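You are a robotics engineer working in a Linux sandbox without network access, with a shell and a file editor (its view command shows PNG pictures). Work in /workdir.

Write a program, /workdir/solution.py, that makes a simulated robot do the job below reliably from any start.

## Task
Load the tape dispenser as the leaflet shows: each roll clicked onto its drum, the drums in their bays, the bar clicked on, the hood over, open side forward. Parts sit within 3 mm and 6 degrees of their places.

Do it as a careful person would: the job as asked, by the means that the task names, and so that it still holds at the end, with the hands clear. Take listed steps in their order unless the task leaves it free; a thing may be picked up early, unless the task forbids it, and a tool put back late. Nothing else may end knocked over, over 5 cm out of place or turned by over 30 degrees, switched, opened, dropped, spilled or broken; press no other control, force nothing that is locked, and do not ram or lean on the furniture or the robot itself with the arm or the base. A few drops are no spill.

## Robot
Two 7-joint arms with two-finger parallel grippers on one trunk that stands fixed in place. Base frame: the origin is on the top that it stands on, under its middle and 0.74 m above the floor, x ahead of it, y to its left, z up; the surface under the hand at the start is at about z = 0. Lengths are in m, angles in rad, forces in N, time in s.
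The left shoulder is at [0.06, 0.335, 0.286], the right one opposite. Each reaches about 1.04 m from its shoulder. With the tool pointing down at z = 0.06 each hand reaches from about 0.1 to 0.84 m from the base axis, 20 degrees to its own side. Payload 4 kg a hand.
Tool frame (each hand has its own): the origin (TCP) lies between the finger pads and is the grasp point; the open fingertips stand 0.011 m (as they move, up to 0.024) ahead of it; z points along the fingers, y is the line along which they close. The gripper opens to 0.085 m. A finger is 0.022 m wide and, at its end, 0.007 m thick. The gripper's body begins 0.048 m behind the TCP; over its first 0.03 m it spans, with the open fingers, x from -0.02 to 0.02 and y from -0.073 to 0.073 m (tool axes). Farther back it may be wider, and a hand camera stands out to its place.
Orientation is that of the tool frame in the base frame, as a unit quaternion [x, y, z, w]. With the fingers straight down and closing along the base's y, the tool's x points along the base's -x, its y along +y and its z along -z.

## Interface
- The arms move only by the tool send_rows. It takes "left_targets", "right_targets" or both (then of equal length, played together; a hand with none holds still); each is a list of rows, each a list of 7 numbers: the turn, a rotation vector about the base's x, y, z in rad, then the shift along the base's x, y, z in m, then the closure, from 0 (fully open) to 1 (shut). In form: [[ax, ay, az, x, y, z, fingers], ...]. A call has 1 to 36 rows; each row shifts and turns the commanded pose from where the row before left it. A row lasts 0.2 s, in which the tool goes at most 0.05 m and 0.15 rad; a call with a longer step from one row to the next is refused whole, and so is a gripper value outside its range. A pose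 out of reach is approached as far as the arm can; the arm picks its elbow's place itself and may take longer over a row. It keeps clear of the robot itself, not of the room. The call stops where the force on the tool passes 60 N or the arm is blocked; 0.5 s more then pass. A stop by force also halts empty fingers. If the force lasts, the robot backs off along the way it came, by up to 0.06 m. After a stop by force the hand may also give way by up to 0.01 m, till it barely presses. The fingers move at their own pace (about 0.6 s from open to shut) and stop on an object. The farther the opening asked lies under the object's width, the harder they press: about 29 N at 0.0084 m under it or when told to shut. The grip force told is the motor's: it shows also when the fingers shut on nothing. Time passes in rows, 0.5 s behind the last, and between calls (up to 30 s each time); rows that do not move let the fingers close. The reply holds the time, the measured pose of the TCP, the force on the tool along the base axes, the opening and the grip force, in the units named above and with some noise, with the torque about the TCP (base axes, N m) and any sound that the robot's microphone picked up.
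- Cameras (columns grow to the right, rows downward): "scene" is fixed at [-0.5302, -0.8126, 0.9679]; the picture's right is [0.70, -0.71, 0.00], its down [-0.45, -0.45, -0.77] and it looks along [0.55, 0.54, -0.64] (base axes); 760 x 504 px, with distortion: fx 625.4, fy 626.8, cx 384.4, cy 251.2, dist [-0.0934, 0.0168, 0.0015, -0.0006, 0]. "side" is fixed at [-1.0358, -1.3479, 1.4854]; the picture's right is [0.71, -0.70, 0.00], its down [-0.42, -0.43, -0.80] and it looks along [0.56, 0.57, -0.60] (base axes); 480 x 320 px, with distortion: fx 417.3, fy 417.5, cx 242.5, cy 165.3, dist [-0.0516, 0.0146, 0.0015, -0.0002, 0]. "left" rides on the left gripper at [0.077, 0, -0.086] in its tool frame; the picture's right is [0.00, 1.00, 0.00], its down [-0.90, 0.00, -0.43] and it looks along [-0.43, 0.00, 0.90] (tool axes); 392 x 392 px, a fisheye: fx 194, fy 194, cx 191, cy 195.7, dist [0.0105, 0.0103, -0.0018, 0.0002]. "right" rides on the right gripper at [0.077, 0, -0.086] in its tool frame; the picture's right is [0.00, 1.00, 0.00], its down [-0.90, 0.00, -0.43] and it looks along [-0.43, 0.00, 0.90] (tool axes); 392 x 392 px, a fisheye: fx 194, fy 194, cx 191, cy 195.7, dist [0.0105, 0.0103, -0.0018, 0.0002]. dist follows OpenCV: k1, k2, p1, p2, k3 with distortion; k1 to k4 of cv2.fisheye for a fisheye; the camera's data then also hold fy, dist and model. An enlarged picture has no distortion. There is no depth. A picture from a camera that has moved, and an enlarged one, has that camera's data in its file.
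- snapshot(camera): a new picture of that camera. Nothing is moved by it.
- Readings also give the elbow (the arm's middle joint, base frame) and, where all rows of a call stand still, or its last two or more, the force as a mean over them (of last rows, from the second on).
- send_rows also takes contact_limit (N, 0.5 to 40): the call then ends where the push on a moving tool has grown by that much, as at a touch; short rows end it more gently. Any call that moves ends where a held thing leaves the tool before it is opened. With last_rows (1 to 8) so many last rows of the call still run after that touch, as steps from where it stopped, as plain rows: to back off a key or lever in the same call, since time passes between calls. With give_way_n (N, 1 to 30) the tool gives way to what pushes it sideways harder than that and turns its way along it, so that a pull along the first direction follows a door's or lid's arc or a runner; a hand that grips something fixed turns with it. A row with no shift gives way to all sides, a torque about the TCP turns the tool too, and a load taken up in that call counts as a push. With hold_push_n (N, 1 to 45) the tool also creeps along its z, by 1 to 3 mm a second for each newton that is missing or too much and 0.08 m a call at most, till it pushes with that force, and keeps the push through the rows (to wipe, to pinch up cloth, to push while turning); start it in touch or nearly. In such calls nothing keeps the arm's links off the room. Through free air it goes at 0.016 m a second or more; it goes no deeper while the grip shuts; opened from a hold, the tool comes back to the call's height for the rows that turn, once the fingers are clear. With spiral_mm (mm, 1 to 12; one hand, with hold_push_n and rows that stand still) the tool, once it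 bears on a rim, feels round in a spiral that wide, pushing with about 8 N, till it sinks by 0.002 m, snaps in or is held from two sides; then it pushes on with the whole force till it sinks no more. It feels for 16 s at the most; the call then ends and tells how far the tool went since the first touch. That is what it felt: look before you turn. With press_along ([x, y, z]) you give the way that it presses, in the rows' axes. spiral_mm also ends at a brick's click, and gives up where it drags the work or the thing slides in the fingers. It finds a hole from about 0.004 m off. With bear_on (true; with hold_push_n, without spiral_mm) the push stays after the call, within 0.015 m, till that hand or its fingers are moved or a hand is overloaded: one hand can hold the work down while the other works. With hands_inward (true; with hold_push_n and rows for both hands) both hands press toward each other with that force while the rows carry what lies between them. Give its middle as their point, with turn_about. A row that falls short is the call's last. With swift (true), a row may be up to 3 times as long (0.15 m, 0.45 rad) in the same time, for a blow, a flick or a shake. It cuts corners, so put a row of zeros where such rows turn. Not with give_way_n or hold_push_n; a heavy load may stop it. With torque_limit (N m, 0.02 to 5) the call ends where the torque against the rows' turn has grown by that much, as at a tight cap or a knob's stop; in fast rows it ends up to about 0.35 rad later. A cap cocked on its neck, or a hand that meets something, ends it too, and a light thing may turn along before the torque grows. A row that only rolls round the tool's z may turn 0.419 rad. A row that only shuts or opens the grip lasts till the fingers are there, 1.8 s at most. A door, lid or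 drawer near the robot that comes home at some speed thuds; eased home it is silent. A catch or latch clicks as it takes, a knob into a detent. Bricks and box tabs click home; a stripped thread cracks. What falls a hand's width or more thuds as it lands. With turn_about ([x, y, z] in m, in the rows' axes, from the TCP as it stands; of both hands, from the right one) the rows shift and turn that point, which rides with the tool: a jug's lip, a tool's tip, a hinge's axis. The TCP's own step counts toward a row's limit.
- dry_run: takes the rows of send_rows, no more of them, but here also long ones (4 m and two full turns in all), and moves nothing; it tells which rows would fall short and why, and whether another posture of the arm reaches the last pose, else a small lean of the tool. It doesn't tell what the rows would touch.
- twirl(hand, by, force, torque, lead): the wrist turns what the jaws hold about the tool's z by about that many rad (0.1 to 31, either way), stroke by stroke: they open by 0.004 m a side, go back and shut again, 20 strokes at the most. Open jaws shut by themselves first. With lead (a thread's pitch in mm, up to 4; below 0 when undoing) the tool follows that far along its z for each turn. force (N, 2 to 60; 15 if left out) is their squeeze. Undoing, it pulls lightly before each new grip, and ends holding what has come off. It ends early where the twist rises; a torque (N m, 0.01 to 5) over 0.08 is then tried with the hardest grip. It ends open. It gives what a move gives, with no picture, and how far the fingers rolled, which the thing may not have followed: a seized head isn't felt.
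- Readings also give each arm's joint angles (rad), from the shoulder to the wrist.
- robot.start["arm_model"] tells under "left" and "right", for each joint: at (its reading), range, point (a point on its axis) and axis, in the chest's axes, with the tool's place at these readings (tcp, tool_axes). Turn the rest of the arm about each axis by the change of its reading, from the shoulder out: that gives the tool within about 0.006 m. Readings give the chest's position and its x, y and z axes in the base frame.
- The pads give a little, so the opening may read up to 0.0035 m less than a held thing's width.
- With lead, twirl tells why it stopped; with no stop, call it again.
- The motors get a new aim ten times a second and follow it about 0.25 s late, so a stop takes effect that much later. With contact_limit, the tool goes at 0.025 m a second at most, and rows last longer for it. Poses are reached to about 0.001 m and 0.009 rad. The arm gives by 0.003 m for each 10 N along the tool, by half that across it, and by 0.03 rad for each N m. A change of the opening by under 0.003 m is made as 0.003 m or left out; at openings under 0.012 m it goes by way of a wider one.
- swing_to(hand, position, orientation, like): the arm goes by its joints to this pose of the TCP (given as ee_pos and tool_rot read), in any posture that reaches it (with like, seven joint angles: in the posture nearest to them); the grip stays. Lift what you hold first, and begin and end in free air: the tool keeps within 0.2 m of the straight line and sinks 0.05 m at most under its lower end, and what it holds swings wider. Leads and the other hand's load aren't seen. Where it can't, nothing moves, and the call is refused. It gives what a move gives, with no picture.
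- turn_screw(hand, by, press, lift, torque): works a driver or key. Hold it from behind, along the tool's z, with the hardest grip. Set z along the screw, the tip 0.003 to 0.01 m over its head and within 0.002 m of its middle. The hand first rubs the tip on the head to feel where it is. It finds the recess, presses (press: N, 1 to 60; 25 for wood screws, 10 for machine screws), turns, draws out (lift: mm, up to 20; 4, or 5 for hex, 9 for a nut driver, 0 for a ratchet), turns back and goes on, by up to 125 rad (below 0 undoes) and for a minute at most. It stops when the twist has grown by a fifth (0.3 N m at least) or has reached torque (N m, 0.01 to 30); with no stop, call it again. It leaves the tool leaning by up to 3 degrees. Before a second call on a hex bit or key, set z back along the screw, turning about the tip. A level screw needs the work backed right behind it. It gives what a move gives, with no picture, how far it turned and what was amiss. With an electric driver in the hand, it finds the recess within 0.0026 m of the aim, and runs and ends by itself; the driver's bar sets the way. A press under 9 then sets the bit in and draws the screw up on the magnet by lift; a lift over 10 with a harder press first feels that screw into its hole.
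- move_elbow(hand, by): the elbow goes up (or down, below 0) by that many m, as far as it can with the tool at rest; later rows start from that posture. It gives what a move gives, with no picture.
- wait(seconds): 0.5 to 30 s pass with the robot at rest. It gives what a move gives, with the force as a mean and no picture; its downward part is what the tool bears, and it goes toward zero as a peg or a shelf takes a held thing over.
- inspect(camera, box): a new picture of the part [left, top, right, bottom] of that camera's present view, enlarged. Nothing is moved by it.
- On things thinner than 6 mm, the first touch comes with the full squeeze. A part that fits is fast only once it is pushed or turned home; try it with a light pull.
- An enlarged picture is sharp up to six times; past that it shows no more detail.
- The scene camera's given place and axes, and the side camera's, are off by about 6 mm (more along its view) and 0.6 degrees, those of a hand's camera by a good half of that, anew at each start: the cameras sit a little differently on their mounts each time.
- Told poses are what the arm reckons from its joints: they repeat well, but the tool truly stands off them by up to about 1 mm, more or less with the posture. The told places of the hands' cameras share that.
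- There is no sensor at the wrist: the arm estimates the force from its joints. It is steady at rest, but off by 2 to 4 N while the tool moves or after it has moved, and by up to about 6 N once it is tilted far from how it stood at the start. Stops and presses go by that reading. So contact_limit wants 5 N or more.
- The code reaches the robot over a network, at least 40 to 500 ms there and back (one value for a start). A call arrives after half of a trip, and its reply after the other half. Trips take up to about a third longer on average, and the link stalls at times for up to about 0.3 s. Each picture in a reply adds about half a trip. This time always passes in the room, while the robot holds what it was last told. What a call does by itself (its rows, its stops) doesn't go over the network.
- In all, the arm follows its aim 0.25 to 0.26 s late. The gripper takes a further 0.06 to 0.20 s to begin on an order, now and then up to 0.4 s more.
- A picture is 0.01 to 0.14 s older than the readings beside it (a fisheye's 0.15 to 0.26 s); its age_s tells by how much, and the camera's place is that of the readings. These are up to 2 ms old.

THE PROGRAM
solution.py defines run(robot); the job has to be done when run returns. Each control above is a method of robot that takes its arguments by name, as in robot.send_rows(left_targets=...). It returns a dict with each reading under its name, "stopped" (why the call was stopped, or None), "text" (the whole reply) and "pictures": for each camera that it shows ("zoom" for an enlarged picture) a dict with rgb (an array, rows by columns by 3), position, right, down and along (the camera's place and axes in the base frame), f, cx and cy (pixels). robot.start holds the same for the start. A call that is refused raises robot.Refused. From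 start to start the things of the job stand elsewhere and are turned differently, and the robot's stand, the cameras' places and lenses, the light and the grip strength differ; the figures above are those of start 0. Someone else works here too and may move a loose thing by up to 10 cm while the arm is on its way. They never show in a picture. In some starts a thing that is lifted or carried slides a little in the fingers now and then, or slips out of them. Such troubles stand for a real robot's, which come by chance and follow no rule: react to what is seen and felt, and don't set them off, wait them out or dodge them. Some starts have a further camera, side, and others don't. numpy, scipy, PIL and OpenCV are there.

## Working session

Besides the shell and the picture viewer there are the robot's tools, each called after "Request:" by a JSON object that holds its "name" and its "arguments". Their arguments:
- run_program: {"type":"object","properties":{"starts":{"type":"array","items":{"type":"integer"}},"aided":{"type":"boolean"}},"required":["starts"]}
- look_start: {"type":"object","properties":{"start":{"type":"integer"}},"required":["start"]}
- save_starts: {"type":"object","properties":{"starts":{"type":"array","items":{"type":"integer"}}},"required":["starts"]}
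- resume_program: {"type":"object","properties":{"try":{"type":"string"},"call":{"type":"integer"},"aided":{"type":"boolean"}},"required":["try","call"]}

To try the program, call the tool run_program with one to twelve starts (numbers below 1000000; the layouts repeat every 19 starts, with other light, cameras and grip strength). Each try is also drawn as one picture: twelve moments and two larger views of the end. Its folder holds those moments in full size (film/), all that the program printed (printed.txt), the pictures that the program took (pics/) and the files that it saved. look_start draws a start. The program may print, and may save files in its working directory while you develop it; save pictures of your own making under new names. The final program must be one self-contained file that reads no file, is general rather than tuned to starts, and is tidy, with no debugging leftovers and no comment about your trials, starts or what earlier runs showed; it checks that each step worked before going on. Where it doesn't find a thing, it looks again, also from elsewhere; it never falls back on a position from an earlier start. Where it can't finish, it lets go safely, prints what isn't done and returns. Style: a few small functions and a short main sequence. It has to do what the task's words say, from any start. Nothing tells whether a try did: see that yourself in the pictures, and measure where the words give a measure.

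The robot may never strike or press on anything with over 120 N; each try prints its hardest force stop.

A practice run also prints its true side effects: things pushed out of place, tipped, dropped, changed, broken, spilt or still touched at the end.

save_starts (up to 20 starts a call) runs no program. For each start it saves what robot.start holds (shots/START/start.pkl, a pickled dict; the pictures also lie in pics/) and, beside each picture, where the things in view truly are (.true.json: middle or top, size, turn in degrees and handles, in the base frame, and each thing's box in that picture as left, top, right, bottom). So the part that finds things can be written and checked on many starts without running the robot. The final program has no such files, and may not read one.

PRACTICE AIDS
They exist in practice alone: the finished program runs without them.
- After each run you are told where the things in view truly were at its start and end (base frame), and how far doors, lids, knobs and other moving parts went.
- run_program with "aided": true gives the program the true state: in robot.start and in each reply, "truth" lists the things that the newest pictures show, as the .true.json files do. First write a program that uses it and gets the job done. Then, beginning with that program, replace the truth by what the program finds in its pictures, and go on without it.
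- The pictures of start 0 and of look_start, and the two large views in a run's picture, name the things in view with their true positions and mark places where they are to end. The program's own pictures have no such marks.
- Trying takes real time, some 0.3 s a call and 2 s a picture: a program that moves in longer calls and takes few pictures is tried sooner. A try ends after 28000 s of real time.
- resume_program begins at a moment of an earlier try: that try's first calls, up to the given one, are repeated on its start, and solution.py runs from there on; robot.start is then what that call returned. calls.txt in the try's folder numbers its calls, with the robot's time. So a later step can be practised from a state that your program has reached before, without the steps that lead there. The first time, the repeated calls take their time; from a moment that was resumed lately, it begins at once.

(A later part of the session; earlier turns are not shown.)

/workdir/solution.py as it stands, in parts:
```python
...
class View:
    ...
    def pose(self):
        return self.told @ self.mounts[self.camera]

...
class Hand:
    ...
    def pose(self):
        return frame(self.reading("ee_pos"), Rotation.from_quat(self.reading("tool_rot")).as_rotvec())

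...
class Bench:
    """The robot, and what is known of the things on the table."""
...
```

View /workdir/runs/073_start1038/film.png

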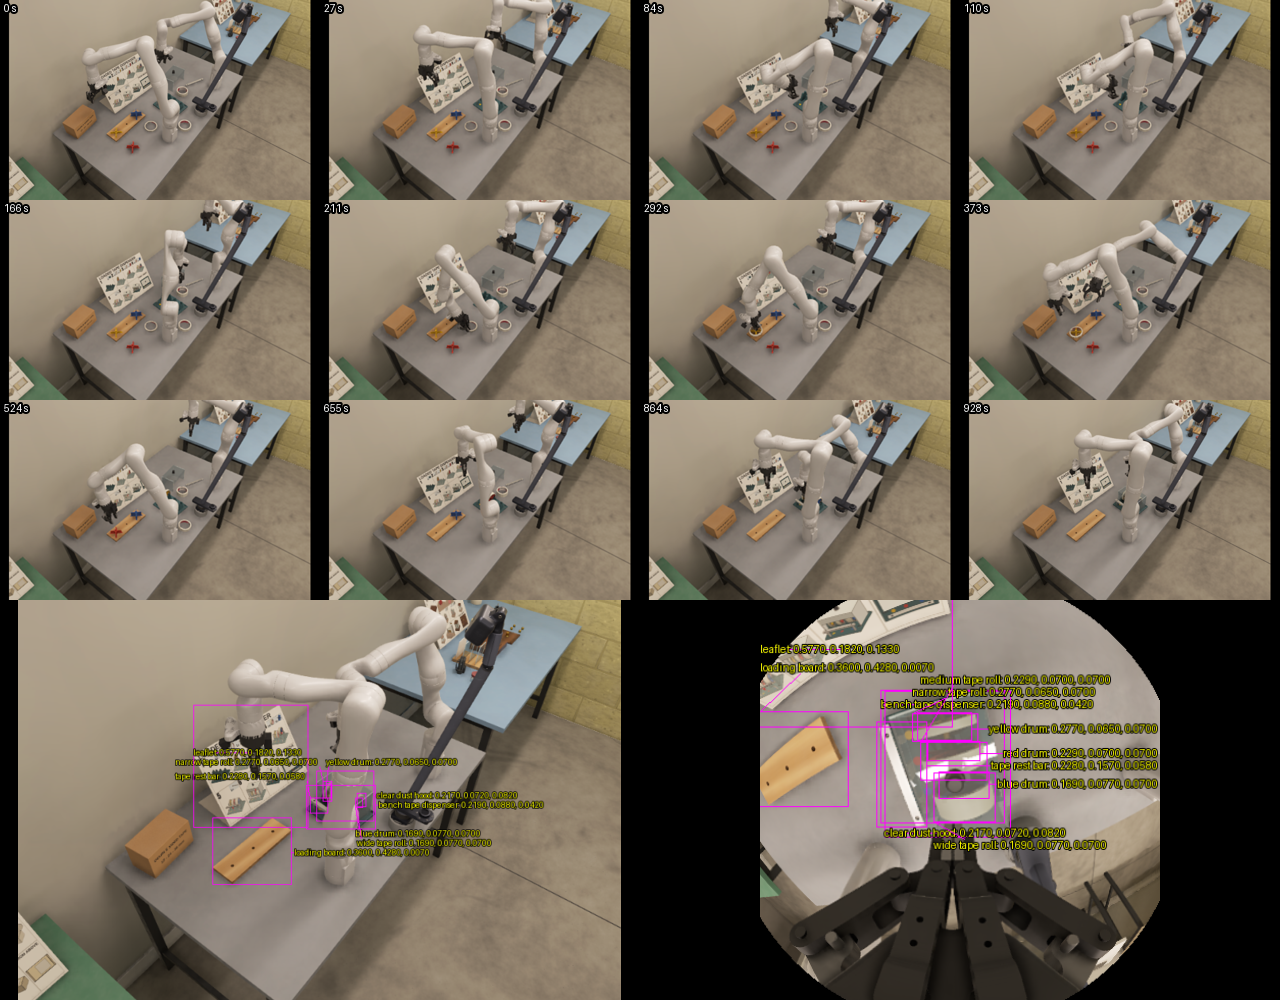

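Request:
{"name": "run_program", "arguments": {"starts": [1044,1045,1046,1047,1048,1049,1050,1051,1052]}}

```text
start 1044: the program ran to its end; ended at 824 s after 493 calls; force stops 0; side effects: none; picture: runs/074_start1044/film.png
truly, at the start (base frame, m): bench tape dispenser middle [0.473, -0.058, 0.042], turned -11.0 degrees; yellow drum middle [0.986, -0.062, 0.019], turned 93.0 degrees; red drum middle [0.779, -0.053, 0.029], turned -176.0 degrees; blue drum middle [0.677, -0.06, 0.035], turned -176.0 degrees; clear dust hood middle [0.217, -0.078, 0.068], turned -101.0 degrees; narrow tape roll middle [0.458, 0.138, 0.006], turned 76.0 degrees; medium tape roll middle [0.734, 0.117, 0.012], turned 17.0 degrees; wide tape roll middle [0.387, 0.27, 0.018], turned -160.0 degrees; tape rest bar middle [0.214, 0.058, 0.006], turned 177.0 degrees; leaflet middle [0.534, -0.301, 0.133], turned -176.0 degrees
truly, at the end (base frame, m): bench tape dispenser middle [0.473, -0.058, 0.042], turned -11.0 degrees; yellow drum middle [0.417, -0.032, 0.07], turned 80.0 degrees; red drum middle [0.464, -0.041, 0.07], turned 79.0 degrees; blue drum middle [0.523, -0.052, 0.07], turned -101.0 degrees; clear dust hood middle [0.475, -0.043, 0.082], turned -11.0 degrees; narrow tape roll middle [0.417, -0.032, 0.07], turned -100.0 degrees; medium tape roll middle [0.464, -0.041, 0.07], turned -101.0 degrees; wide tape roll middle [0.523, -0.052, 0.07], turned -101.0 degrees; tape rest bar middle [0.46, -0.127, 0.058], turned 169.0 degrees; leaflet middle [0.534, -0.301, 0.133], turned -176.0 degrees; loading board middle [0.781, -0.052, 0.007], turned -176.0 degrees
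the 12 mm roll slipped out; trying again

start 1045: the program ran to its end; ended at 752 s after 449 calls; force stops 0; side effects: none; picture: runs/074_start1045/film.png
truly, at the start (base frame, m): bench tape dispenser middle [0.244, -0.004, 0.042], turned 168.0 degrees; yellow drum middle [0.416, 0.412, 0.023], turned -105.0 degrees; red drum middle [0.389, 0.314, 0.029], turned -105.0 degrees; blue drum middle [0.362, 0.216, 0.035], turned -105.0 degrees; clear dust hood middle [0.394, -0.314, 0.068], turned -96.0 degrees; narrow tape roll middle [0.22, 0.457, 0.006], turned -78.0 degrees; medium tape roll middle [0.194, 0.219, 0.012], turned 33.0 degrees; wide tape roll middle [0.167, -0.235, 0.018], turned -107.0 degrees; tape rest bar middle [0.168, -0.464, 0.006], turned -44.0 degrees; leaflet middle [0.603, 0.048, 0.133], turned -93.0 degrees; loading board middle [0.389, 0.314, 0.007], turned -105.0 degrees
truly, at the end (base frame, m): bench tape dispenser middle [0.244, -0.004, 0.042], turned 168.0 degrees; yellow drum middle [0.299, -0.032, 0.07], turned -103.0 degrees; red drum middle [0.252, -0.023, 0.07], turned -102.0 degrees; blue drum middle [0.193, -0.01, 0.07], turned 78.0 degrees; clear dust hood middle [0.24, -0.02, 0.082], turned 167.0 degrees; narrow tape roll middle [0.299, -0.032, 0.07], turned 77.0 degrees; medium tape roll middle [0.252, -0.023, 0.07], turned 78.0 degrees; wide tape roll middle [0.193, -0.01, 0.07], turned 78.0 degrees; tape rest bar middle [0.259, 0.064, 0.058], turned 168.0 degrees; loading board middle [0.39, 0.314, 0.007], turned -106.0 degrees; leaflet middle [0.603, 0.048, 0.133], turned -93.0 degrees
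the 12 mm roll isn't where it was; trying again
the loaded blue drum slipped out; trying again

start 1046: the program ran to its end; ended at 777 s after 462 calls; force stops 0; side effects: none; picture: runs/074_start1046/film.png
truly, at the start (base frame, m): bench tape dispenser middle [0.3, -0.263, 0.042], turned 84.0 degrees; yellow drum middle [0.362, 0.307, 0.023], turned -91.0 degrees; red drum middle [0.43, -0.048, 0.025], turned 6.0 degrees; blue drum middle [0.326, -0.067, 0.031], turned -104.0 degrees; clear dust hood middle [0.294, -0.617, 0.068], turned 15.0 degrees; narrow tape roll middle [0.19, 0.234, 0.006], turned -79.0 degrees; medium tape roll middle [0.156, 0.079, 0.012], turned 23.0 degrees; wide tape roll middle [0.029, -0.207, 0.018], turned 100.0 degrees; tape rest bar middle [0.204, -0.45, 0.006], turned 36.0 degrees; leaflet middle [0.602, -0.129, 0.133], turned -93.0 degrees; loading board middle [0.36, 0.205, 0.007], turned -91.0 degrees
truly, at the end (base frame, m): bench tape dispenser middle [0.3, -0.263, 0.042], turned 84.0 degrees; yellow drum middle [0.277, -0.321, 0.07], turned -6.0 degrees; red drum middle [0.282, -0.274, 0.07], turned 174.0 degrees; blue drum middle [0.289, -0.214, 0.07], turned 174.0 degrees; clear dust hood middle [0.285, -0.262, 0.082], turned 83.0 degrees; narrow tape roll middle [0.277, -0.321, 0.07], turned 174.0 degrees; medium tape roll middle [0.282, -0.274, 0.07], turned 174.0 degrees; wide tape roll middle [0.289, -0.214, 0.07], turned -6.0 degrees; tape rest bar middle [0.369, -0.271, 0.058], turned 84.0 degrees; leaflet middle [0.602, -0.129, 0.133], turned -93.0 degrees; loading board middle [0.361, 0.206, 0.007], turned -91.0 degrees

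start 1047: the program ran to its end; ended at 1031 s after 474 calls; force stops 1, the hardest at 60 N; side effects: none; picture: runs/074_start1047/film.png
truly, at the start (base frame, m): bench tape dispenser middle [0.218, 0.279, 0.042], turned 94.0 degrees; yellow drum middle [0.494, 0.554, 0.019], turned -147.0 degrees; red drum middle [0.252, 0.596, 0.025], turned 95.0 degrees; blue drum middle [0.355, 0.488, 0.035], turned -90.0 degrees; clear dust hood middle [0.378, 0.025, 0.068], turned -79.0 degrees; narrow tape roll middle [0.133, 0.745, 0.006], turned -12.0 degrees; medium tape roll middle [0.149, 0.551, 0.012], turned -4.0 degrees; wide tape roll middle [0.164, 0.054, 0.018], turned 166.0 degrees; tape rest bar middle [0.163, -0.072, 0.006], turned -161.0 degrees; loading board middle [0.355, 0.59, 0.007], turned -90.0 degrees; leaflet middle [0.562, 0.257, 0.133], turned -90.0 degrees; sealed tape carton middle [0.61, 0.83, 0.055], turned -84.0 degrees
truly, at the end (base frame, m): bench tape dispenser middle [0.218, 0.279, 0.042], turned 94.0 degrees; yellow drum middle [0.207, 0.218, 0.07], turned -176.0 degrees; red drum middle [0.203, 0.265, 0.07], turned 4.0 degrees; blue drum middle [0.2, 0.326, 0.07], turned -176.0 degrees; clear dust hood middle [0.204, 0.278, 0.082], turned 94.0 degrees; narrow tape roll middle [0.207, 0.218, 0.07], turned -176.0 degrees; medium tape roll middle [0.203, 0.265, 0.07], turned -176.0 degrees; wide tape roll middle [0.2, 0.326, 0.07], turned -176.0 degrees; tape rest bar middle [0.288, 0.284, 0.058], turned 94.0 degrees; leaflet middle [0.562, 0.257, 0.133], turned -90.0 degrees; loading board middle [0.355, 0.592, 0.007], turned -90.0 degrees

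start 1048: the program ran to its end; ended at 787 s after 454 calls; force stops 0; side effects: none; picture: runs/074_start1048/film.png
truly, at the start (base frame, m): bench tape dispenser middle [0.246, -0.205, 0.042], turned -79.0 degrees; yellow drum middle [0.355, 0.239, 0.023], turned -82.0 degrees; red drum middle [0.37, 0.138, 0.029], turned -82.0 degrees; blue drum middle [0.427, -0.085, 0.031], turned 48.0 degrees; clear dust hood middle [0.392, -0.478, 0.068], turned -117.0 degrees; narrow tape roll middle [0.22, 0.224, 0.006], turned -69.0 degrees; medium tape roll middle [0.152, 0.004, 0.012], turned 93.0 degrees; wide tape roll middle [0.133, -0.47, 0.018], turned -164.0 degrees; tape rest bar middle [0.144, -0.625, 0.006], turned 22.0 degrees; leaflet middle [0.608, -0.202, 0.133], turned -88.0 degrees; loading board middle [0.37, 0.138, 0.007], turned -82.0 degrees
truly, at the end (base frame, m): bench tape dispenser middle [0.246, -0.205, 0.042], turned -79.0 degrees; yellow drum middle [0.25, -0.144, 0.07], turned -169.0 degrees; red drum middle [0.26, -0.19, 0.07], turned 11.0 degrees; blue drum middle [0.271, -0.249, 0.07], turned 11.0 degrees; clear dust hood middle [0.262, -0.202, 0.082], turned -79.0 degrees; narrow tape roll middle [0.25, -0.144, 0.07], turned -169.0 degrees; medium tape roll middle [0.26, -0.19, 0.07], turned -169.0 degrees; wide tape roll middle [0.271, -0.249, 0.07], turned 11.0 degrees; tape rest bar middle [0.177, -0.218, 0.058], turned -79.0 degrees; leaflet middle [0.608, -0.202, 0.133], turned -88.0 degrees; loading board middle [0.373, 0.132, 0.007], turned -82.0 degrees

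start 1049: the program ran to its end; ended at 885 s after 438 calls; force stops 0; side effects: none; picture: runs/074_start1049/film.png
truly, at the start (base frame, m): bench tape dispenser middle [0.218, 0.027, 0.042], turned -173.0 degrees; yellow drum middle [0.417, 0.477, 0.023], turned -103.0 degrees; red drum middle [0.407, 0.097, 0.025], turned 72.0 degrees; blue drum middle [0.372, 0.278, 0.035], turned -103.0 degrees; clear dust hood middle [0.515, -0.193, 0.068], turned -6.0 degrees; narrow tape roll middle [0.21, 0.484, 0.006], turned 10.0 degrees; medium tape roll middle [0.188, 0.287, 0.012], turned -94.0 degrees; wide tape roll middle [0.156, -0.173, 0.018], turned -42.0 degrees; tape rest bar middle [0.297, -0.372, 0.006], turned -142.0 degrees; leaflet middle [0.6, 0.102, 0.133], turned -94.0 degrees; loading board middle [0.394, 0.378, 0.007], turned -103.0 degrees
truly, at the end (base frame, m): bench tape dispenser middle [0.218, 0.027, 0.042], turned -173.0 degrees; yellow drum middle [0.279, 0.018, 0.07], turned -82.0 degrees; red drum middle [0.232, 0.012, 0.07], turned 97.0 degrees; blue drum middle [0.173, 0.005, 0.07], turned 98.0 degrees; clear dust hood middle [0.22, 0.012, 0.082], turned -172.0 degrees; narrow tape roll middle [0.279, 0.018, 0.07], turned -82.0 degrees; medium tape roll middle [0.232, 0.012, 0.07], turned -83.0 degrees; wide tape roll middle [0.173, 0.005, 0.07], turned 98.0 degrees; tape rest bar middle [0.209, 0.096, 0.058], turned 8.0 degrees; loading board middle [0.394, 0.379, 0.007], turned -103.0 degrees; leaflet middle [0.6, 0.102, 0.133], turned -94.0 degrees

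start 1050: the program ran to its end; ended at 862 s after 451 calls; force stops 0; side effects: none; picture: runs/074_start1050/film.png
truly, at the start (base frame, m): bench tape dispenser middle [0.261, -0.228, 0.042], turned 11.0 degrees; yellow drum middle [0.409, 0.193, 0.023], turned -100.0 degrees; red drum middle [0.252, 0.114, 0.025], turned -168.0 degrees; blue drum middle [0.374, -0.008, 0.035], turned -100.0 degrees; clear dust hood middle [0.385, -0.472, 0.068], turned -59.0 degrees; narrow tape roll middle [0.128, 0.124, 0.006], turned 105.0 degrees; medium tape roll middle [0.144, -0.009, 0.012], turned -156.0 degrees; wide tape roll middle [0.084, -0.471, 0.018], turned 128.0 degrees; tape rest bar middle [0.219, -0.681, 0.006], turned 127.0 degrees; loading board middle [0.391, 0.092, 0.007], turned -100.0 degrees; leaflet middle [0.605, -0.278, 0.133], turned -88.0 degrees
truly, at the end (base frame, m): bench tape dispenser middle [0.261, -0.228, 0.042], turned 11.0 degrees; yellow drum middle [0.2, -0.223, 0.07], turned -80.0 degrees; red drum middle [0.247, -0.215, 0.07], turned -79.0 degrees; blue drum middle [0.306, -0.203, 0.07], turned 101.0 degrees; clear dust hood middle [0.259, -0.213, 0.082], turned 11.0 degrees; narrow tape roll middle [0.2, -0.223, 0.07], turned 100.0 degrees; medium tape roll middle [0.247, -0.215, 0.07], turned -79.0 degrees; wide tape roll middle [0.306, -0.203, 0.07], turned 101.0 degrees; tape rest bar middle [0.274, -0.297, 0.058], turned -169.0 degrees; leaflet middle [0.605, -0.278, 0.133], turned -88.0 degrees; loading board middle [0.392, 0.092, 0.007], turned -100.0 degrees

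start 1051: the program ran to its end; ended at 852 s after 452 calls; force stops 0; side effects: none; picture: runs/074_start1051/film.png
truly, at the start (base frame, m): bench tape dispenser middle [0.268, -0.247, 0.042], turned 3.0 degrees; yellow drum middle [0.305, 0.142, 0.023], turned -90.0 degrees; red drum middle [0.501, 0.05, 0.025], turned 175.0 degrees; blue drum middle [0.305, -0.062, 0.035], turned -90.0 degrees; clear dust hood middle [0.299, -0.52, 0.068], turned -88.0 degrees; narrow tape roll middle [0.071, 0.208, 0.006], turned 2.0 degrees; medium tape roll middle [-0.003, -0.153, 0.012], turned -110.0 degrees; wide tape roll middle [0.105, -0.45, 0.018], turned -68.0 degrees; tape rest bar middle [0.111, -0.627, 0.006], turned -116.0 degrees; leaflet middle [0.528, -0.241, 0.133], turned -85.0 degrees; loading board middle [0.305, 0.04, 0.007], turned -90.0 degrees; sealed tape carton middle [0.56, 0.28, 0.055], turned -84.0 degrees
truly, at the end (base frame, m): bench tape dispenser middle [0.268, -0.247, 0.042], turned 3.0 degrees; yellow drum middle [0.207, -0.233, 0.07], turned 93.0 degrees; red drum middle [0.254, -0.232, 0.07], turned -87.0 degrees; blue drum middle [0.314, -0.228, 0.07], turned 93.0 degrees; clear dust hood middle [0.267, -0.231, 0.082], turned 3.0 degrees; narrow tape roll middle [0.207, -0.233, 0.07], turned -87.0 degrees; medium tape roll middle [0.254, -0.232, 0.07], turned -87.0 degrees; wide tape roll middle [0.314, -0.228, 0.07], turned -87.0 degrees; tape rest bar middle [0.271, -0.317, 0.058], turned 3.0 degrees; leaflet middle [0.528, -0.241, 0.133], turned -85.0 degrees; loading board middle [0.305, 0.041, 0.007], turned -90.0 degrees

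start 1052: the program ran to its end; ended at 952 s after 493 calls; force stops 0; side effects: none; picture: runs/074_start1052/film.png
truly, at the start (base frame, m): bench tape dispenser middle [0.503, 0.004, 0.042], turned 176.0 degrees; yellow drum middle [0.895, -0.035, 0.023], turned 172.0 degrees; red drum middle [0.783, -0.283, 0.025], turned -163.0 degrees; blue drum middle [0.612, 0.19, 0.031], turned -158.0 degrees; clear dust hood middle [0.181, 0.148, 0.068], turned 117.0 degrees; narrow tape roll middle [0.924, 0.185, 0.006], turned 50.0 degrees; medium tape roll middle [0.736, 0.251, 0.012], turned 100.0 degrees; wide tape roll middle [0.011, 0.123, 0.018], turned -154.0 degrees; tape rest bar middle [0.319, 0.084, 0.006], turned -104.0 degrees; leaflet middle [0.459, -0.248, 0.133], turned -173.0 degrees
truly, at the end (base frame, m): bench tape dispenser middle [0.503, 0.004, 0.042], turned 176.0 degrees; yellow drum middle [0.561, -0.016, 0.07], turned -94.0 degrees; red drum middle [0.514, -0.013, 0.07], turned 85.0 degrees; blue drum middle [0.454, -0.008, 0.07], turned 86.0 degrees; clear dust hood middle [0.502, -0.012, 0.082], turned 175.0 degrees; narrow tape roll middle [0.561, -0.016, 0.07], turned 86.0 degrees; medium tape roll middle [0.514, -0.013, 0.07], turned -95.0 degrees; wide tape roll middle [0.454, -0.008, 0.07], turned -94.0 degrees; tape rest bar middle [0.508, 0.074, 0.058], turned 176.0 degrees; leaflet middle [0.459, -0.248, 0.133], turned -173.0 degrees; loading board middle [0.798, -0.022, 0.007], turned 172.0 degrees
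the 12 mm roll slipped out; trying again
```

```bash
cd /workdir; cat > /tmp/r.txt <<'E'
R={1044:[(.473,-.058,-11),(.417,-.032,80),(.464,-.041,79),(.523,-.052,-101),(.475,-.043,-11),(.46,-.127,169)],
1045:[(.244,-.004,168),(.299,-.032,-103),(.252,-.023,-102),(.193,-.01,78),(.24,-.02,167),(.259,.064,168)],
1046:[(.3,-.263,84),(.277,-.321,-6),(.282,-.274,174),(.289,-.214,174),(.285,-.262,83),(.369,-.271,84)],
1047:[(.218,.279,94),(.207,.218,-176),(.203,.265,4),(.2,.326,-176),(.204,.278,94),(.288,.284,94)],
1048:[(.246,-.205,-79),(.25,-.144,-169),(.26,-.19,11),(.271,-.249,11),(.262,-.202,-79),(.177,-.218,-79)],
1049:[(.218,.027,-173),(.279,.018,-82),(.232,.012,97),(.173,.005,98),(.22,.012,-172),(.209,.096,8)],
1050:[(.261,-.228,11),(.2,-.223,-80),(.247,-.215,-79),(.306,-.203,101),(.259,-.213,11),(.274,-.297,-169)],
1051:[(.268,-.247,3),(.207,-.233,93),(.254,-.232,-87),(.314,-.228,93),(.267,-.231,3),(.271,-.317,3)],
1052:[(.503,.004,176),(.561,-.016,-94),(.514,-.013,85),(.454,-.008,86),(.502,-.012,175),(.508,.074,176)]}
E
(echo "import numpy as np"; cat /tmp/r.txt; sed -n '/^want/,$p' /tmp/m.py) > /tmp/m2.py; python3 /tmp/m2.py; ls runs/074_start1047 runs/074_start1047/film; cat runs/074_start1047/printed.txt; head -3 runs/074_start1047/calls.txt; grep -inE "stop|force|block" runs/074_start1047/calls.txt | head; awk '{print NF}' runs/074_start1047/calls.txt | sort | uniq -c; ls runs/074_start1047/pics | wc -l
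```

```text
1044 [1.2 1.  0.6 1.3 0.5] [1.0, 0.0, 0.0, 0.0, 0.0]
1045 [0.4 0.9 0.8 0.8 0.6] [1.0, 0.0, 0.0, 1.0, 0.0]
1046 [0.8 1.1 0.4 1.1 0.9] [0.0, 0.0, 0.0, 1.0, 0.0]
1047 [0.8 0.9 1.3 2.  0.2] [0.0, 0.0, 0.0, 0.0, 0.0]
1048 [1.  0.6 0.2 0.3 0.5] [0.0, 0.0, 0.0, 0.0, 0.0]
1049 [0.7 0.6 0.7 0.9 0.7] [1.0, 0.0, 1.0, 1.0, 1.0]
1050 [1.2 0.9 0.9 1.3 0.5] [1.0, 0.0, 0.0, 0.0, 0.0]
1051 [1.2 1.2 1.2 0.2 0.7] [0.0, 0.0, 0.0, 0.0, 0.0]
1052 [0.8 0.2 0.6 0.1 0.2] [0.0, 1.0, 0.0, 1.0, 0.0]
runs/074_start1047:
calls.txt
film
film.png
pics
printed.txt
solution.py

runs/074_start1047/film:
00_0s.png
01_33s.png
02_94s.png
03_124s.png
04_191s.png
05_243s.png
06_337s.png
07_421s.png
08_581s.png
09_720s.png
10_943s.png
11_1031s.png
1 2.1 s send_rows
2 3.9 s send_rows
3 6.9 s swing_to
    474 4
252
```

View /workdir/runs/074_start1047/film.png

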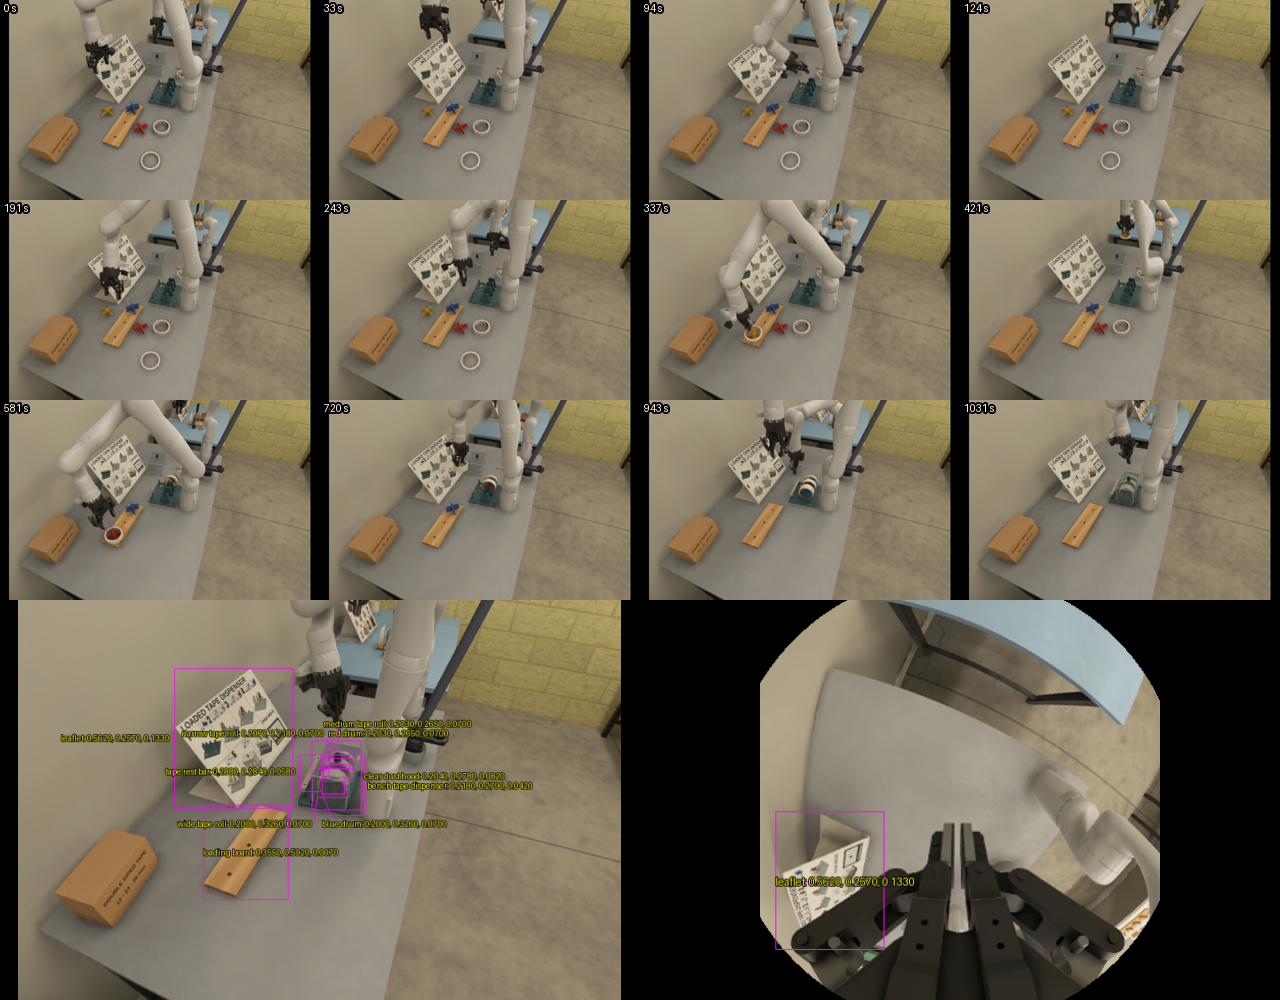

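```bash
cd /workdir; cat mk.sh; sed -n 1,60p dev/hook.py; awk '{d=$2-p; p=$2; if($4=="send_rows" && d>4.2) print $1,$2,d}' runs/074_start1047/calls.txt | tr '\n' ';'; grep -n "def call" -A22 src/g_look.py
```

```text
#!/bin/bash
cd /workdir; if [ "$1" = final ]; then cat src/*.py > solution.py; else cat src/*.py dev/hook.py > solution.py; fi
if [ "$1" = drop ]; then sed -i "s/^#DROP/_DROP=lambda t: $2/" solution.py; fi
python3 -m py_compile solution.py && (python3 -m pyflakes solution.py 2>/dev/null | head); wc -l solution.py


# ======== development hook ========
import time as _t, pickle as _pk, traceback as _tb, os as _os
_L=open('log.txt','w'); _S=dict(n=0,truth={},bench=None)
np.set_printoptions(suppress=True,linewidth=200,precision=2)
def _log(*a):
    b=_S['bench']; _L.write(f"{b.state['clock'] if b else 0:7.1f} "+' '.join(str(x) for x in a)+'\n'); _L.flush()
_print=print; _R=np.random.default_rng(); _DROP=None
#DROP
def print(*a):
    _log('PRINT',*a); _S['np']=_S.get('np',0)+1
    if _S['np']<=(0 if _DROP else 4): _print(f"{_S['bench'].state['clock']:.0f}",*a)
    if _S['np']>(24 if _DROP else 14): raise RuntimeError('too many troubles')
_call=Bench.call
def _c(self,name,**k):
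    _S['bench']=self
    with open('state.pkl','ab') as f:
        if not _S.get('dumped'):
            _S['dumped']=1; st=dict(self.robot.start); st['pictures']={c:{**p,'rgb':p['rgb'].shape} for c,p in st['pictures'].items()}; _pk.dump(st,f)
        _pk.dump(dict(clock=self.state['clock'],things={n:(t.pose,t.sure) for n,t in self.things.items()},mounts=dict(self.mounts),floor=self.floor,
            hands=[(h.asked,h.load and h.load.name,h.grip,h.width) for h in self.hands]),f)
    try: r=_call(self,name,**k)
    except Refusal as e: _log('REFUSED',name,k.get('hand'),np.round(k.get('like',[]),2),str(e)[:100]); raise
    for t in r.get('truth') or []:
        o=_S['truth'].get(t['name']); _S['truth'][t['name']]=t
        if o and 'centre' in t and any(w in t['name'] for w in('board','dispenser','leaflet','carton')) and np.linalg.norm(np.subtract(t['centre'],o['centre']))>.0018: _log('  MOVED',t['name'],(np.subtract(t['centre'],o['centre']))*1000)
    for h in self.hands:
        if h.load and not h.other.load and _S.get('drop',{}).get(h.load.name) is not None and name!='inspect':
            _S['drop'][h.load.name]-=1
            if _S['drop'][h.load.name]<0:
                _S['drop'][h.load.name]=None; _log('DROP',h.load.name,h.load.centre,f'{np.degrees(np.arccos(h.load.pose[2,2])):.0f}deg')
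                self.state.update(self.robot.send_rows(**{h.side+'_targets':[[0]*6+[1-min(OPEN,h.opening+.014)/OPEN]]*3+[[0]*6+[1-h.asked/OPEN]]*4}))
    ex=[l for l in r['text'].split('\n') if l and not l.startswith(('clock','left_','right_','chest','left joints allow','right joints allow','left joints','right joints','stopped in','heard'))] if name in('send_rows','swing_to') else []
    if r.get('stopped') or r.get('heard') or ex: _log('   !',name,(r.get('stopped') or '')[:90],r.get('heard') or '',' | '.join(ex)[:200])
    return r
Bench.call=_c
_TN={'12 mm roll':'narrow','24 mm roll':'medium','36 mm roll':'wide'}
def _truth(thing):
    key=_TN.get(thing.name,thing.name.replace('loaded ',''))
    for n,t in _S['truth'].items():
        if key in n: return t
_mp=match_pose
def match_pose(bench,thing,views,guess,spread,pivot=None,shape=None):
    t0=_t.process_time(); pose,share=_mp(bench,thing,views,guess,spread,pivot,shape); _S['n']+=1; t=_truth(thing); e=''
    if t: e=f"err {(carry(pose,thing.middle)-t['centre'])*1000} tilt {np.degrees(np.arccos(np.clip(pose[2,2],-1,1))):.1f}/{t['tilt']} yaw {np.degrees(np.arctan2(pose[1,0],pose[0,0])):.1f}/{t['yaw']}"
    _log(f"  fit#{_S['n']} {thing.name}{'*' if shape else ''} {views[-1].camera[0]}{len(views)} share {share:.2f} d {(carry(pose,thing.middle)-carry(guess,thing.middle))*1000} {np.degrees(apart(pose,guess)[1]):.1f}deg",e,f'{_t.process_time()-t0:.1f}s')
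    v=views[-1]; sh=shape or thing.shape; ed=sh.visible(carry(inverse(pose),v.pose[:3,3])); p=carry(pose,ed[:,0]); p=p[v.shows(p)]; p=p[bench.unhidden(thing,p,v.pose[:3,3])]
    im=cv2.resize(v.rgb[:,:,::-1],None,fx=1.5,fy=1.5,interpolation=cv2.INTER_CUBIC)
    for u in v.project(p): cv2.circle(im,tuple(np.round(((u+.5)*1.5-.5)*16).astype(int)),11,(0,255,0),-1,cv2.LINE_AA,4)
    cv2.imwrite(f"f{_S['n']:03}.jpg",im)
    with open('fits.pkl','ab') as f:
        _pk.dump(dict(n=_S['n'],name=thing.name,guess=guess,spread=spread,pivot=pivot,pose=pose,share=share,rival=shape is not None,truth=t,things={k:x.pose for k,x in bench.things.items()},mounts=dict(bench.mounts),
          views=[{k:(cv2.imencode('.png',x)[1] if k=='rgb' else x) for k,x in vars(w).items() if k not in('cache','mounts')} for w in views]),f)
    return pose,share
def _wrap(name,show=lambda *a,**k:'',after=lambda r,*a,**k:''):
    f=globals()[name]
    def g(*a,**k):
        if name!='follow': _log(name,show(*a,**k))
        t0=_t.process_time(); r=f(*a,**k); x=after(r,*a,**k)
104 279.5 8.2;134 334.1 7.8;150 360.7 5;190 456.5 8.2;219 511.5 8.2;246 562.0 8;263 591.4 5.3;297 662.7 7.7;308 683.7 6.5;330 737.7 8.1;347 768.0 5.3;383 847.9 7.8;410 903.0 6.8;427 935.1 5.4;451 989.9 4.6;457 1001.8 6.3;473 1028.5 5.1;25:    def call(self, name, **arguments):
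26-        try:
27-            reply = getattr(self.robot, name)(**arguments)
28-        except self.robot.Refused as refusal:
29-            raise Refusal(str(refusal)) from refusal
30-        squeezes = {hand: hand.squeeze for hand in self.hands if hand.load}
31-        self.state.update(reply)
32-        self.sounds += str(reply.get("heard") or "")
33-        for hand, squeeze in squeezes.items():
34-            hand.track_load(squeeze)
35-        return reply
36-
37-    def view(self, picture, camera):
38-        body = np.vstack([MAST] + [balls for hand in self.hands for balls in (hand.chain.column, hand.body())])
39-        return View(picture, camera, self.mounts, body)
40-
41-    def snapshot(self, camera):
42-        return self.view(self.call("snapshot", camera=camera)["pictures"][camera], camera)
43-
44-    def foreseen(self, hand):
45-        """The view that a hand's camera would give now, without a new picture."""
46-        place = zip(("right", "down", "along", "position"), (hand.pose @ hand.eye)[:3].T)
47-        return self.view({**self.robot.start["pictures"][hand.side], **dict(place)}, hand.side)
```

```bash
cd /workdir; cp dev/final_v4.py solution.py; cat >> solution.py <<'E'

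import traceback as _tb
_call=Bench.call
def _c(self,name,**k):
    before={h.side:(h.pose[:3,3].round(3),h.joints) for h in self.hands}
    r=_call(self,name,**k)
    s=r.get('stopped')
    with open('stops.txt','a') as f:
        if s: f.write(f"{r['clock']:.1f} {name} {s} | {[x.name for x in _tb.extract_stack()[-7:-1]]} { {a:b for a,b in k.items() if 'targets' not in a} } {[a for a in k if 'targets' in a]} before {before}\n")
        if s and 'contact_limit' not in k: f.write(r['text']+'\n\n')
    return r
Bench.call=_c
E
```

```text
(no output)
```

Request:
{"name": "run_program", "arguments": {"starts": [1047]}}

```text
start 1047: the program ran to its end; ended at 1140 s after 520 calls; force stops 0; side effects: none; picture: runs/075_start1047/film.png
truly, at the start (base frame, m): bench tape dispenser middle [0.218, 0.279, 0.042], turned 94.0 degrees; yellow drum middle [0.494, 0.554, 0.019], turned -147.0 degrees; red drum middle [0.252, 0.596, 0.025], turned 95.0 degrees; blue drum middle [0.355, 0.488, 0.035], turned -90.0 degrees; clear dust hood middle [0.378, 0.025, 0.068], turned -79.0 degrees; narrow tape roll middle [0.133, 0.745, 0.006], turned -12.0 degrees; medium tape roll middle [0.149, 0.551, 0.012], turned -4.0 degrees; wide tape roll middle [0.164, 0.054, 0.018], turned 166.0 degrees; tape rest bar middle [0.163, -0.072, 0.006], turned -161.0 degrees; loading board middle [0.355, 0.59, 0.007], turned -90.0 degrees; leaflet middle [0.562, 0.257, 0.133], turned -90.0 degrees; sealed tape carton middle [0.61, 0.83, 0.055], turned -84.0 degrees
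truly, at the end (base frame, m): bench tape dispenser middle [0.218, 0.279, 0.042], turned 94.0 degrees; yellow drum middle [0.207, 0.218, 0.07], turned 4.0 degrees; red drum middle [0.203, 0.266, 0.07], turned 4.0 degrees; blue drum middle [0.199, 0.326, 0.07], turned -175.0 degrees; clear dust hood middle [0.203, 0.278, 0.082], turned 94.0 degrees; narrow tape roll middle [0.207, 0.218, 0.07], turned -176.0 degrees; medium tape roll middle [0.203, 0.266, 0.07], turned 4.0 degrees; wide tape roll middle [0.199, 0.326, 0.07], turned 5.0 degrees; tape rest bar middle [0.288, 0.284, 0.058], turned 94.0 degrees; leaflet middle [0.562, 0.257, 0.133], turned -90.0 degrees; loading board middle [0.355, 0.59, 0.007], turned -90.0 degrees
the 24 mm roll isn't where it was; trying again
```

```bash
cd /workdir; cp dev/final_v4.py solution.py; cmp solution.py runs/074_start1047/solution.py && echo restored; cut -c1-260 runs/075_start1047/stops.txt | head -50; awk '{d=$2-p; p=$2; printf "%s:%s(%.1f) ", $1, substr($4,1,5), d; if(NR%14==0) print ""}' runs/074_start1047/calls.txt
```

```text
restored
371.8 send_rows stopped in row 21 (left hand): the force on the tool changed by as much as was asked; the commanded pose now lies on the row's line, as far along as the tool got | ['load_drum', 'press', 'touch', 'sink', 'move', 'send'] {'contact_limit': 6} ['l
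375.3 send_rows stopped in row 3 (left hand): the held thing left the tool; the commanded pose is now the measured one | ['fill_bay', 'load_drum', 'press', 'reach', 'move', 'send'] {} ['left_targets'] before {'left': (array([0.356, 0.693, 0.043]), array([-0.87
clock: 375.3
left_ee_pos: [0.3565, 0.6924, 0.0778]
left_tool_rot: [0.924, 0.384, -0.003, 0.003]
left_ft_force: [-0.7, 0.7, -0.1]
left_moment: [-0.11, -0.16, -0.05]
left_gripper_width: 0.0733
left_finger_force: 0.0
left_joint angles: [-0.871, 0.658, 0.028, 1.738, -0.028, 0.752, 0.126]
left_elbow: [0.2221, 0.5311, 0.619]
right_ee_pos: [0.2397, 0.0547, 0.2014]
right_tool_rot: [0.002, 1.0, 0.0, 0.0]
right_ft_force: [-0.3, -0.1, 0.8]
right_moment: [0.04, 0.14, -0.34]
right_gripper_width: 0.0851
right_finger_force: 0.1
right_joint angles: [1.11, 0.384, -0.028, 1.74, 0.01, 1.018, 1.997]
right_elbow: [0.135, -0.1919, 0.6761]
left joints allow a turn about the tool's z of: [3.84, -4.014]
chest position: [-0.0001, -0.0001, 0.2858]
chest axes: [[1.0, 0.0, 0.0], [0.0, 1.0, 0.0], [0.0, 0.0, 1.0]]
stopped in row 3 (left hand): the held thing left the tool; the commanded pose is now the measured one

662.3 send_rows stopped in row 20 (left hand): the force on the tool changed by as much as was asked; the commanded pose now lies on the row's line, as far along as the tool got | ['load_drum', 'press', 'touch', 'sink', 'move', 'send'] {'contact_limit': 6} ['l
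665.6 send_rows stopped in row 3 (left hand): the held thing left the tool; the commanded pose is now the measured one | ['fill_bay', 'load_drum', 'press', 'reach', 'move', 'send'] {} ['left_targets'] before {'left': (array([0.355, 0.694, 0.055]), array([-0.85
clock: 665.6
left_ee_pos: [0.3551, 0.6928, 0.0903]
left_tool_rot: [-0.002, 1.0, 0.001, 0.003]
left_ft_force: [-0.3, 1.5, 0.8]
left_moment: [-0.23, -0.16, 0.04]
left_gripper_width: 0.0737
left_finger_force: 0.1
left_joint angles: [-0.841, 0.628, 0.08, 1.747, -0.075, 0.764, -2.185]
left_elbow: [0.221, 0.5178, 0.6259]
right_ee_pos: [0.3324, -0.3288, 0.4014]
right_tool_rot: [0.999, -0.042, 0.002, 0.0]
right_ft_force: [0.1, 1.5, 0.5]
right_moment: [-0.14, 0.05, -0.17]
right_gripper_width: 0.0224
right_finger_force: 0.1
right_joint angles: [0.089, -0.105, 0.077, 1.655, 0.007, 1.588, -0.096]
right_elbow: [0.017, -0.3391, 0.7042]
left joints allow a turn about the tool's z of: [6.283, -1.745]
chest position: [-0.0001, -0.0001, 0.2858]
chest axes: [[1.0, 0.0, 0.0], [0.0, 1.0, 0.0], [0.0, 0.0, 1.0]]
stopped in row 3 (left hand): the held thing left the tool; the commanded pose is now the measured one

751.6 send_rows stopped in row 12 (right hand): the force on the tool changed by as much as was asked; the commanded pose now lies on the row's line, as far along as the tool got | ['pass_on', 'put', 'lower', 'sink', 'move', 'send'] {'contact_limit': 6} ['righ
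824.7 send_rows stopped in row 11 (left hand): the force on the tool changed by as much as was asked; the commanded pose now lies on the row's line, as far along as the tool got | ['bring', 'pass_on', 'put', 'sink', 'move', 'send'] {'contact_limit': 6} ['left_
1:send_(2.1) 2:send_(1.8) 3:swing(3.0) 4:snaps(0.5) 5:swing(4.4) 6:swing(4.2) 7:snaps(0.6) 8:swing(4.4) 9:swing(4.2) 10:snaps(0.5) 11:swing(2.2) 12:snaps(0.5) 13:swing(4.5) 14:swing(4.1) 
15:snaps(0.5) 16:swing(4.5) 17:swing(4.3) 18:snaps(0.5) 19:swing(20.4) 20:inspe(0.5) 21:snaps(0.7) 22:swing(4.3) 23:inspe(0.5) 24:snaps(0.7) 25:swing(4.2) 26:swing(3.8) 27:inspe(0.4) 28:swing(3.7) 
29:swing(3.3) 30:inspe(0.5) 31:swing(4.1) 32:swing(3.7) 33:inspe(0.5) 34:swing(3.6) 35:swing(2.7) 36:inspe(0.5) 37:snaps(0.7) 38:swing(3.9) 39:inspe(0.5) 40:snaps(0.7) 41:swing(3.7) 42:swing(3.2) 
43:swing(3.2) 44:inspe(0.6) 45:swing(3.1) 46:swing(3.7) 47:swing(3.9) 48:inspe(0.6) 49:swing(4.1) 50:inspe(0.6) 51:swing(4.0) 52:snaps(0.5) 53:swing(4.7) 54:snaps(0.4) 55:swing(4.0) 56:swing(3.4) 
57:swing(3.5) 58:snaps(0.6) 59:swing(8.9) 60:swing(3.0) 61:inspe(0.5) 62:swing(7.8) 63:inspe(0.6) 64:swing(5.0) 65:inspe(0.5) 66:swing(5.9) 67:inspe(0.5) 68:inspe(4.9) 69:swing(4.3) 70:swing(3.8) 
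71:inspe(0.5) 72:swing(4.1) 73:inspe(0.5) 74:inspe(2.3) 75:inspe(1.6) 76:swing(4.2) 77:swing(3.2) 78:swing(3.3) 79:inspe(0.4) 80:swing(4.9) 81:inspe(0.5) 82:swing(4.4) 83:inspe(0.6) 84:swing(4.1) 
85:inspe(0.5) 86:send_(3.7) 87:swing(3.2) 88:send_(1.3) 89:inspe(0.5) 90:send_(2.6) 91:inspe(0.5) 92:send_(1.4) 93:send_(2.0) 94:send_(1.6) 95:send_(1.8) 96:send_(2.6) 97:swing(3.6) 98:send_(2.0) 
99:inspe(0.5) 100:inspe(0.8) 101:send_(1.5) 102:send_(1.2) 103:send_(1.2) 104:send_(8.2) 105:inspe(0.5) 106:inspe(0.8) 107:send_(1.5) 108:send_(1.2) 109:send_(1.2) 110:send_(3.1) 111:send_(1.4) 112:send_(2.2) 
113:send_(1.5) 114:inspe(0.6) 115:send_(3.4) 116:swing(2.5) 117:send_(1.2) 118:inspe(0.5) 119:send_(2.7) 120:inspe(0.5) 121:send_(1.5) 122:send_(2.0) 123:send_(1.6) 124:send_(2.0) 125:send_(1.2) 126:send_(2.0) 
127:send_(1.8) 128:send_(2.5) 129:swing(3.2) 130:send_(1.3) 131:inspe(0.6) 132:inspe(0.7) 133:send_(1.6) 134:send_(7.8) 135:inspe(0.5) 136:inspe(0.8) 137:send_(1.5) 138:send_(1.3) 139:send_(1.2) 140:send_(2.6) 
141:send_(1.4) 142:send_(2.1) 143:send_(1.8) 144:inspe(0.5) 145:send_(2.4) 146:swing(1.6) 147:send_(1.6) 148:inspe(0.5) 149:send_(1.8) 150:send_(5.0) 151:send_(2.7) 152:send_(2.0) 153:send_(2.4) 154:swing(1.7) 
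155:send_(1.2) 156:inspe(0.5) 157:send_(2.5) 158:inspe(0.5) 159:send_(1.4) 160:send_(2.0) 161:send_(1.4) 162:send_(1.9) 163:send_(2.7) 164:swing(6.9) 165:swing(3.8) 166:swing(5.5) 167:swing(3.6) 168:inspe(0.5) 
169:send_(2.3) 170:swing(3.8) 171:send_(1.2) 172:inspe(0.6) 173:send_(2.0) 174:inspe(0.5) 175:send_(1.6) 176:send_(2.1) 177:send_(1.6) 178:send_(1.6) 179:send_(2.2) 180:swing(4.7) 181:swing(6.0) 182:swing(4.1) 
183:swing(3.5) 184:send_(1.2) 185:inspe(0.5) 186:inspe(0.9) 187:send_(1.6) 188:send_(1.2) 189:send_(1.2) 190:send_(8.2) 191:inspe(0.5) 192:inspe(0.8) 193:send_(1.6) 194:send_(1.2) 195:send_(3.3) 196:send_(1.6) 
197:send_(2.0) 198:send_(1.6) 199:inspe(0.6) 200:send_(2.7) 201:swing(3.3) 202:swing(3.4) 203:send_(1.3) 204:inspe(0.5) 205:send_(2.8) 206:inspe(0.4) 207:send_(1.5) 208:send_(2.1) 209:send_(1.6) 210:send_(2.0) 
211:send_(2.6) 212:swing(3.0) 213:send_(1.2) 214:inspe(0.5) 215:inspe(0.8) 216:send_(1.5) 217:send_(1.1) 218:send_(1.3) 219:send_(8.2) 220:inspe(0.5) 221:snaps(0.7) 222:send_(1.5) 223:send_(1.2) 224:send_(1.2) 
225:send_(2.8) 226:send_(2.0) 227:send_(2.2) 228:send_(1.6) 229:inspe(0.6) 230:send_(2.9) 231:swing(3.1) 232:send_(1.2) 233:inspe(0.5) 234:send_(2.5) 235:inspe(0.6) 236:send_(1.4) 237:send_(2.0) 238:send_(1.4) 
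239:send_(2.0) 240:send_(2.6) 241:swing(4.0) 242:send_(1.2) 243:inspe(0.6) 244:inspe(0.7) 245:send_(1.5) 246:send_(8.0) 247:inspe(0.7) 248:inspe(0.8) 249:send_(1.6) 250:send_(1.2) 251:send_(1.3) 252:send_(2.6) 
253:send_(2.4) 254:send_(1.5) 255:send_(2.2) 256:send_(1.7) 257:inspe(0.5) 258:send_(2.1) 259:swing(1.8) 260:send_(1.3) 261:inspe(0.7) 262:send_(1.7) 263:send_(5.3) 264:send_(2.0) 265:send_(1.2) 266:send_(1.6) 
267:send_(2.2) 268:swing(1.7) 269:send_(1.3) 270:inspe(0.5) 271:send_(2.6) 272:inspe(0.5) 273:send_(1.5) 274:send_(1.9) 275:send_(1.6) 276:send_(2.1) 277:send_(2.7) 278:swing(8.0) 279:inspe(0.5) 280:send_(1.7) 
281:swing(4.3) 282:send_(1.3) 283:inspe(0.5) 284:send_(2.1) 285:inspe(0.6) 286:send_(1.6) 287:send_(1.8) 288:send_(1.6) 289:send_(1.6) 290:send_(2.2) 291:swing(3.6) 292:swing(4.6) 293:send_(1.2) 294:inspe(0.4) 
295:inspe(0.8) 296:send_(1.8) 297:send_(7.7) 298:inspe(0.5) 299:inspe(0.9) 300:send_(1.8) 301:send_(1.2) 302:send_(1.2) 303:send_(3.2) 304:send_(1.4) 305:send_(2.2) 306:send_(1.6) 307:inspe(0.5) 308:send_(6.5) 
309:swing(4.3) 310:swing(4.0) 311:swing(3.9) 312:swing(4.0) 313:send_(1.2) 314:inspe(0.5) 315:send_(2.7) 316:inspe(0.6) 317:send_(1.8) 318:send_(1.8) 319:send_(1.4) 320:send_(2.1) 321:send_(2.6) 322:swing(5.8) 
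323:swing(2.9) 324:send_(1.2) 325:inspe(0.6) 326:inspe(0.7) 327:send_(1.4) 328:send_(1.2) 329:send_(1.2) 330:send_(8.1) 331:inspe(0.5) 332:inspe(0.9) 333:send_(1.5) 334:send_(1.2) 335:send_(1.1) 336:send_(2.5) 
337:send_(3.2) 338:send_(1.7) 339:send_(2.0) 340:send_(1.6) 341:inspe(0.5) 342:send_(2.7) 343:swing(1.7) 344:send_(1.5) 345:inspe(0.6) 346:send_(1.8) 347:send_(5.3) 348:send_(2.6) 349:send_(1.4) 350:send_(1.6) 
351:send_(2.7) 352:swing(1.8) 353:send_(1.2) 354:inspe(0.6) 355:send_(2.4) 356:inspe(0.5) 357:send_(1.7) 358:send_(1.9) 359:send_(1.6) 360:send_(1.9) 361:send_(2.6) 362:swing(8.4) 363:inspe(0.6) 364:send_(2.0) 
365:swing(3.4) 366:swing(3.3) 367:send_(1.2) 368:inspe(0.4) 369:send_(2.1) 370:inspe(0.6) 371:send_(1.4) 372:send_(1.8) 373:send_(2.1) 374:send_(1.7) 375:send_(2.4) 376:swing(4.3) 377:swing(4.0) 378:swing(3.7) 
379:send_(1.2) 380:inspe(0.5) 381:inspe(0.9) 382:send_(1.6) 383:send_(7.8) 384:inspe(0.5) 385:inspe(0.9) 386:send_(1.6) 387:send_(3.2) 388:send_(1.5) 389:send_(2.1) 390:send_(1.7) 391:inspe(0.4) 392:send_(2.5) 
393:swing(3.5) 394:swing(3.5) 395:send_(1.2) 396:inspe(0.6) 397:send_(2.6) 398:inspe(0.5) 399:send_(1.6) 400:send_(1.8) 401:send_(1.4) 402:send_(1.8) 403:send_(2.6) 404:swing(4.3) 405:swing(3.5) 406:swing(2.6) 
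407:send_(1.2) 408:inspe(0.4) 409:inspe(0.8) 410:send_(6.8) 411:inspe(0.5) 412:inspe(0.8) 413:send_(1.6) 414:send_(1.2) 415:send_(1.2) 416:send_(3.2) 417:send_(1.4) 418:send_(2.2) 419:send_(1.7) 420:inspe(0.5) 
421:send_(1.8) 422:swing(3.4) 423:swing(3.2) 424:send_(1.5) 425:inspe(0.6) 426:send_(1.9) 427:send_(5.4) 428:send_(2.6) 429:send_(1.4) 430:send_(1.6) 431:send_(2.5) 432:swing(4.3) 433:swing(3.0) 434:swing(3.0) 
435:send_(1.2) 436:inspe(0.5) 437:send_(2.8) 438:inspe(0.5) 439:send_(1.7) 440:send_(1.8) 441:send_(1.7) 442:send_(1.8) 443:send_(2.7) 444:swing(5.9) 445:swing(3.1) 446:swing(3.9) 447:send_(1.2) 448:snaps(0.5) 
449:inspe(0.9) 450:send_(1.6) 451:send_(4.6) 452:snaps(0.5) 453:inspe(0.8) 454:send_(1.8) 455:send_(1.3) 456:send_(1.2) 457:send_(6.3) 458:snaps(0.4) 459:inspe(1.0) 460:send_(1.6) 461:send_(1.2) 462:send_(1.2) 
463:send_(2.6) 464:send_(1.4) 465:send_(2.3) 466:send_(1.5) 467:inspe(0.5) 468:send_(2.4) 469:swing(1.9) 470:send_(1.3) 471:inspe(0.6) 472:send_(1.7) 473:send_(5.1) 474:send_(1.9) 
```

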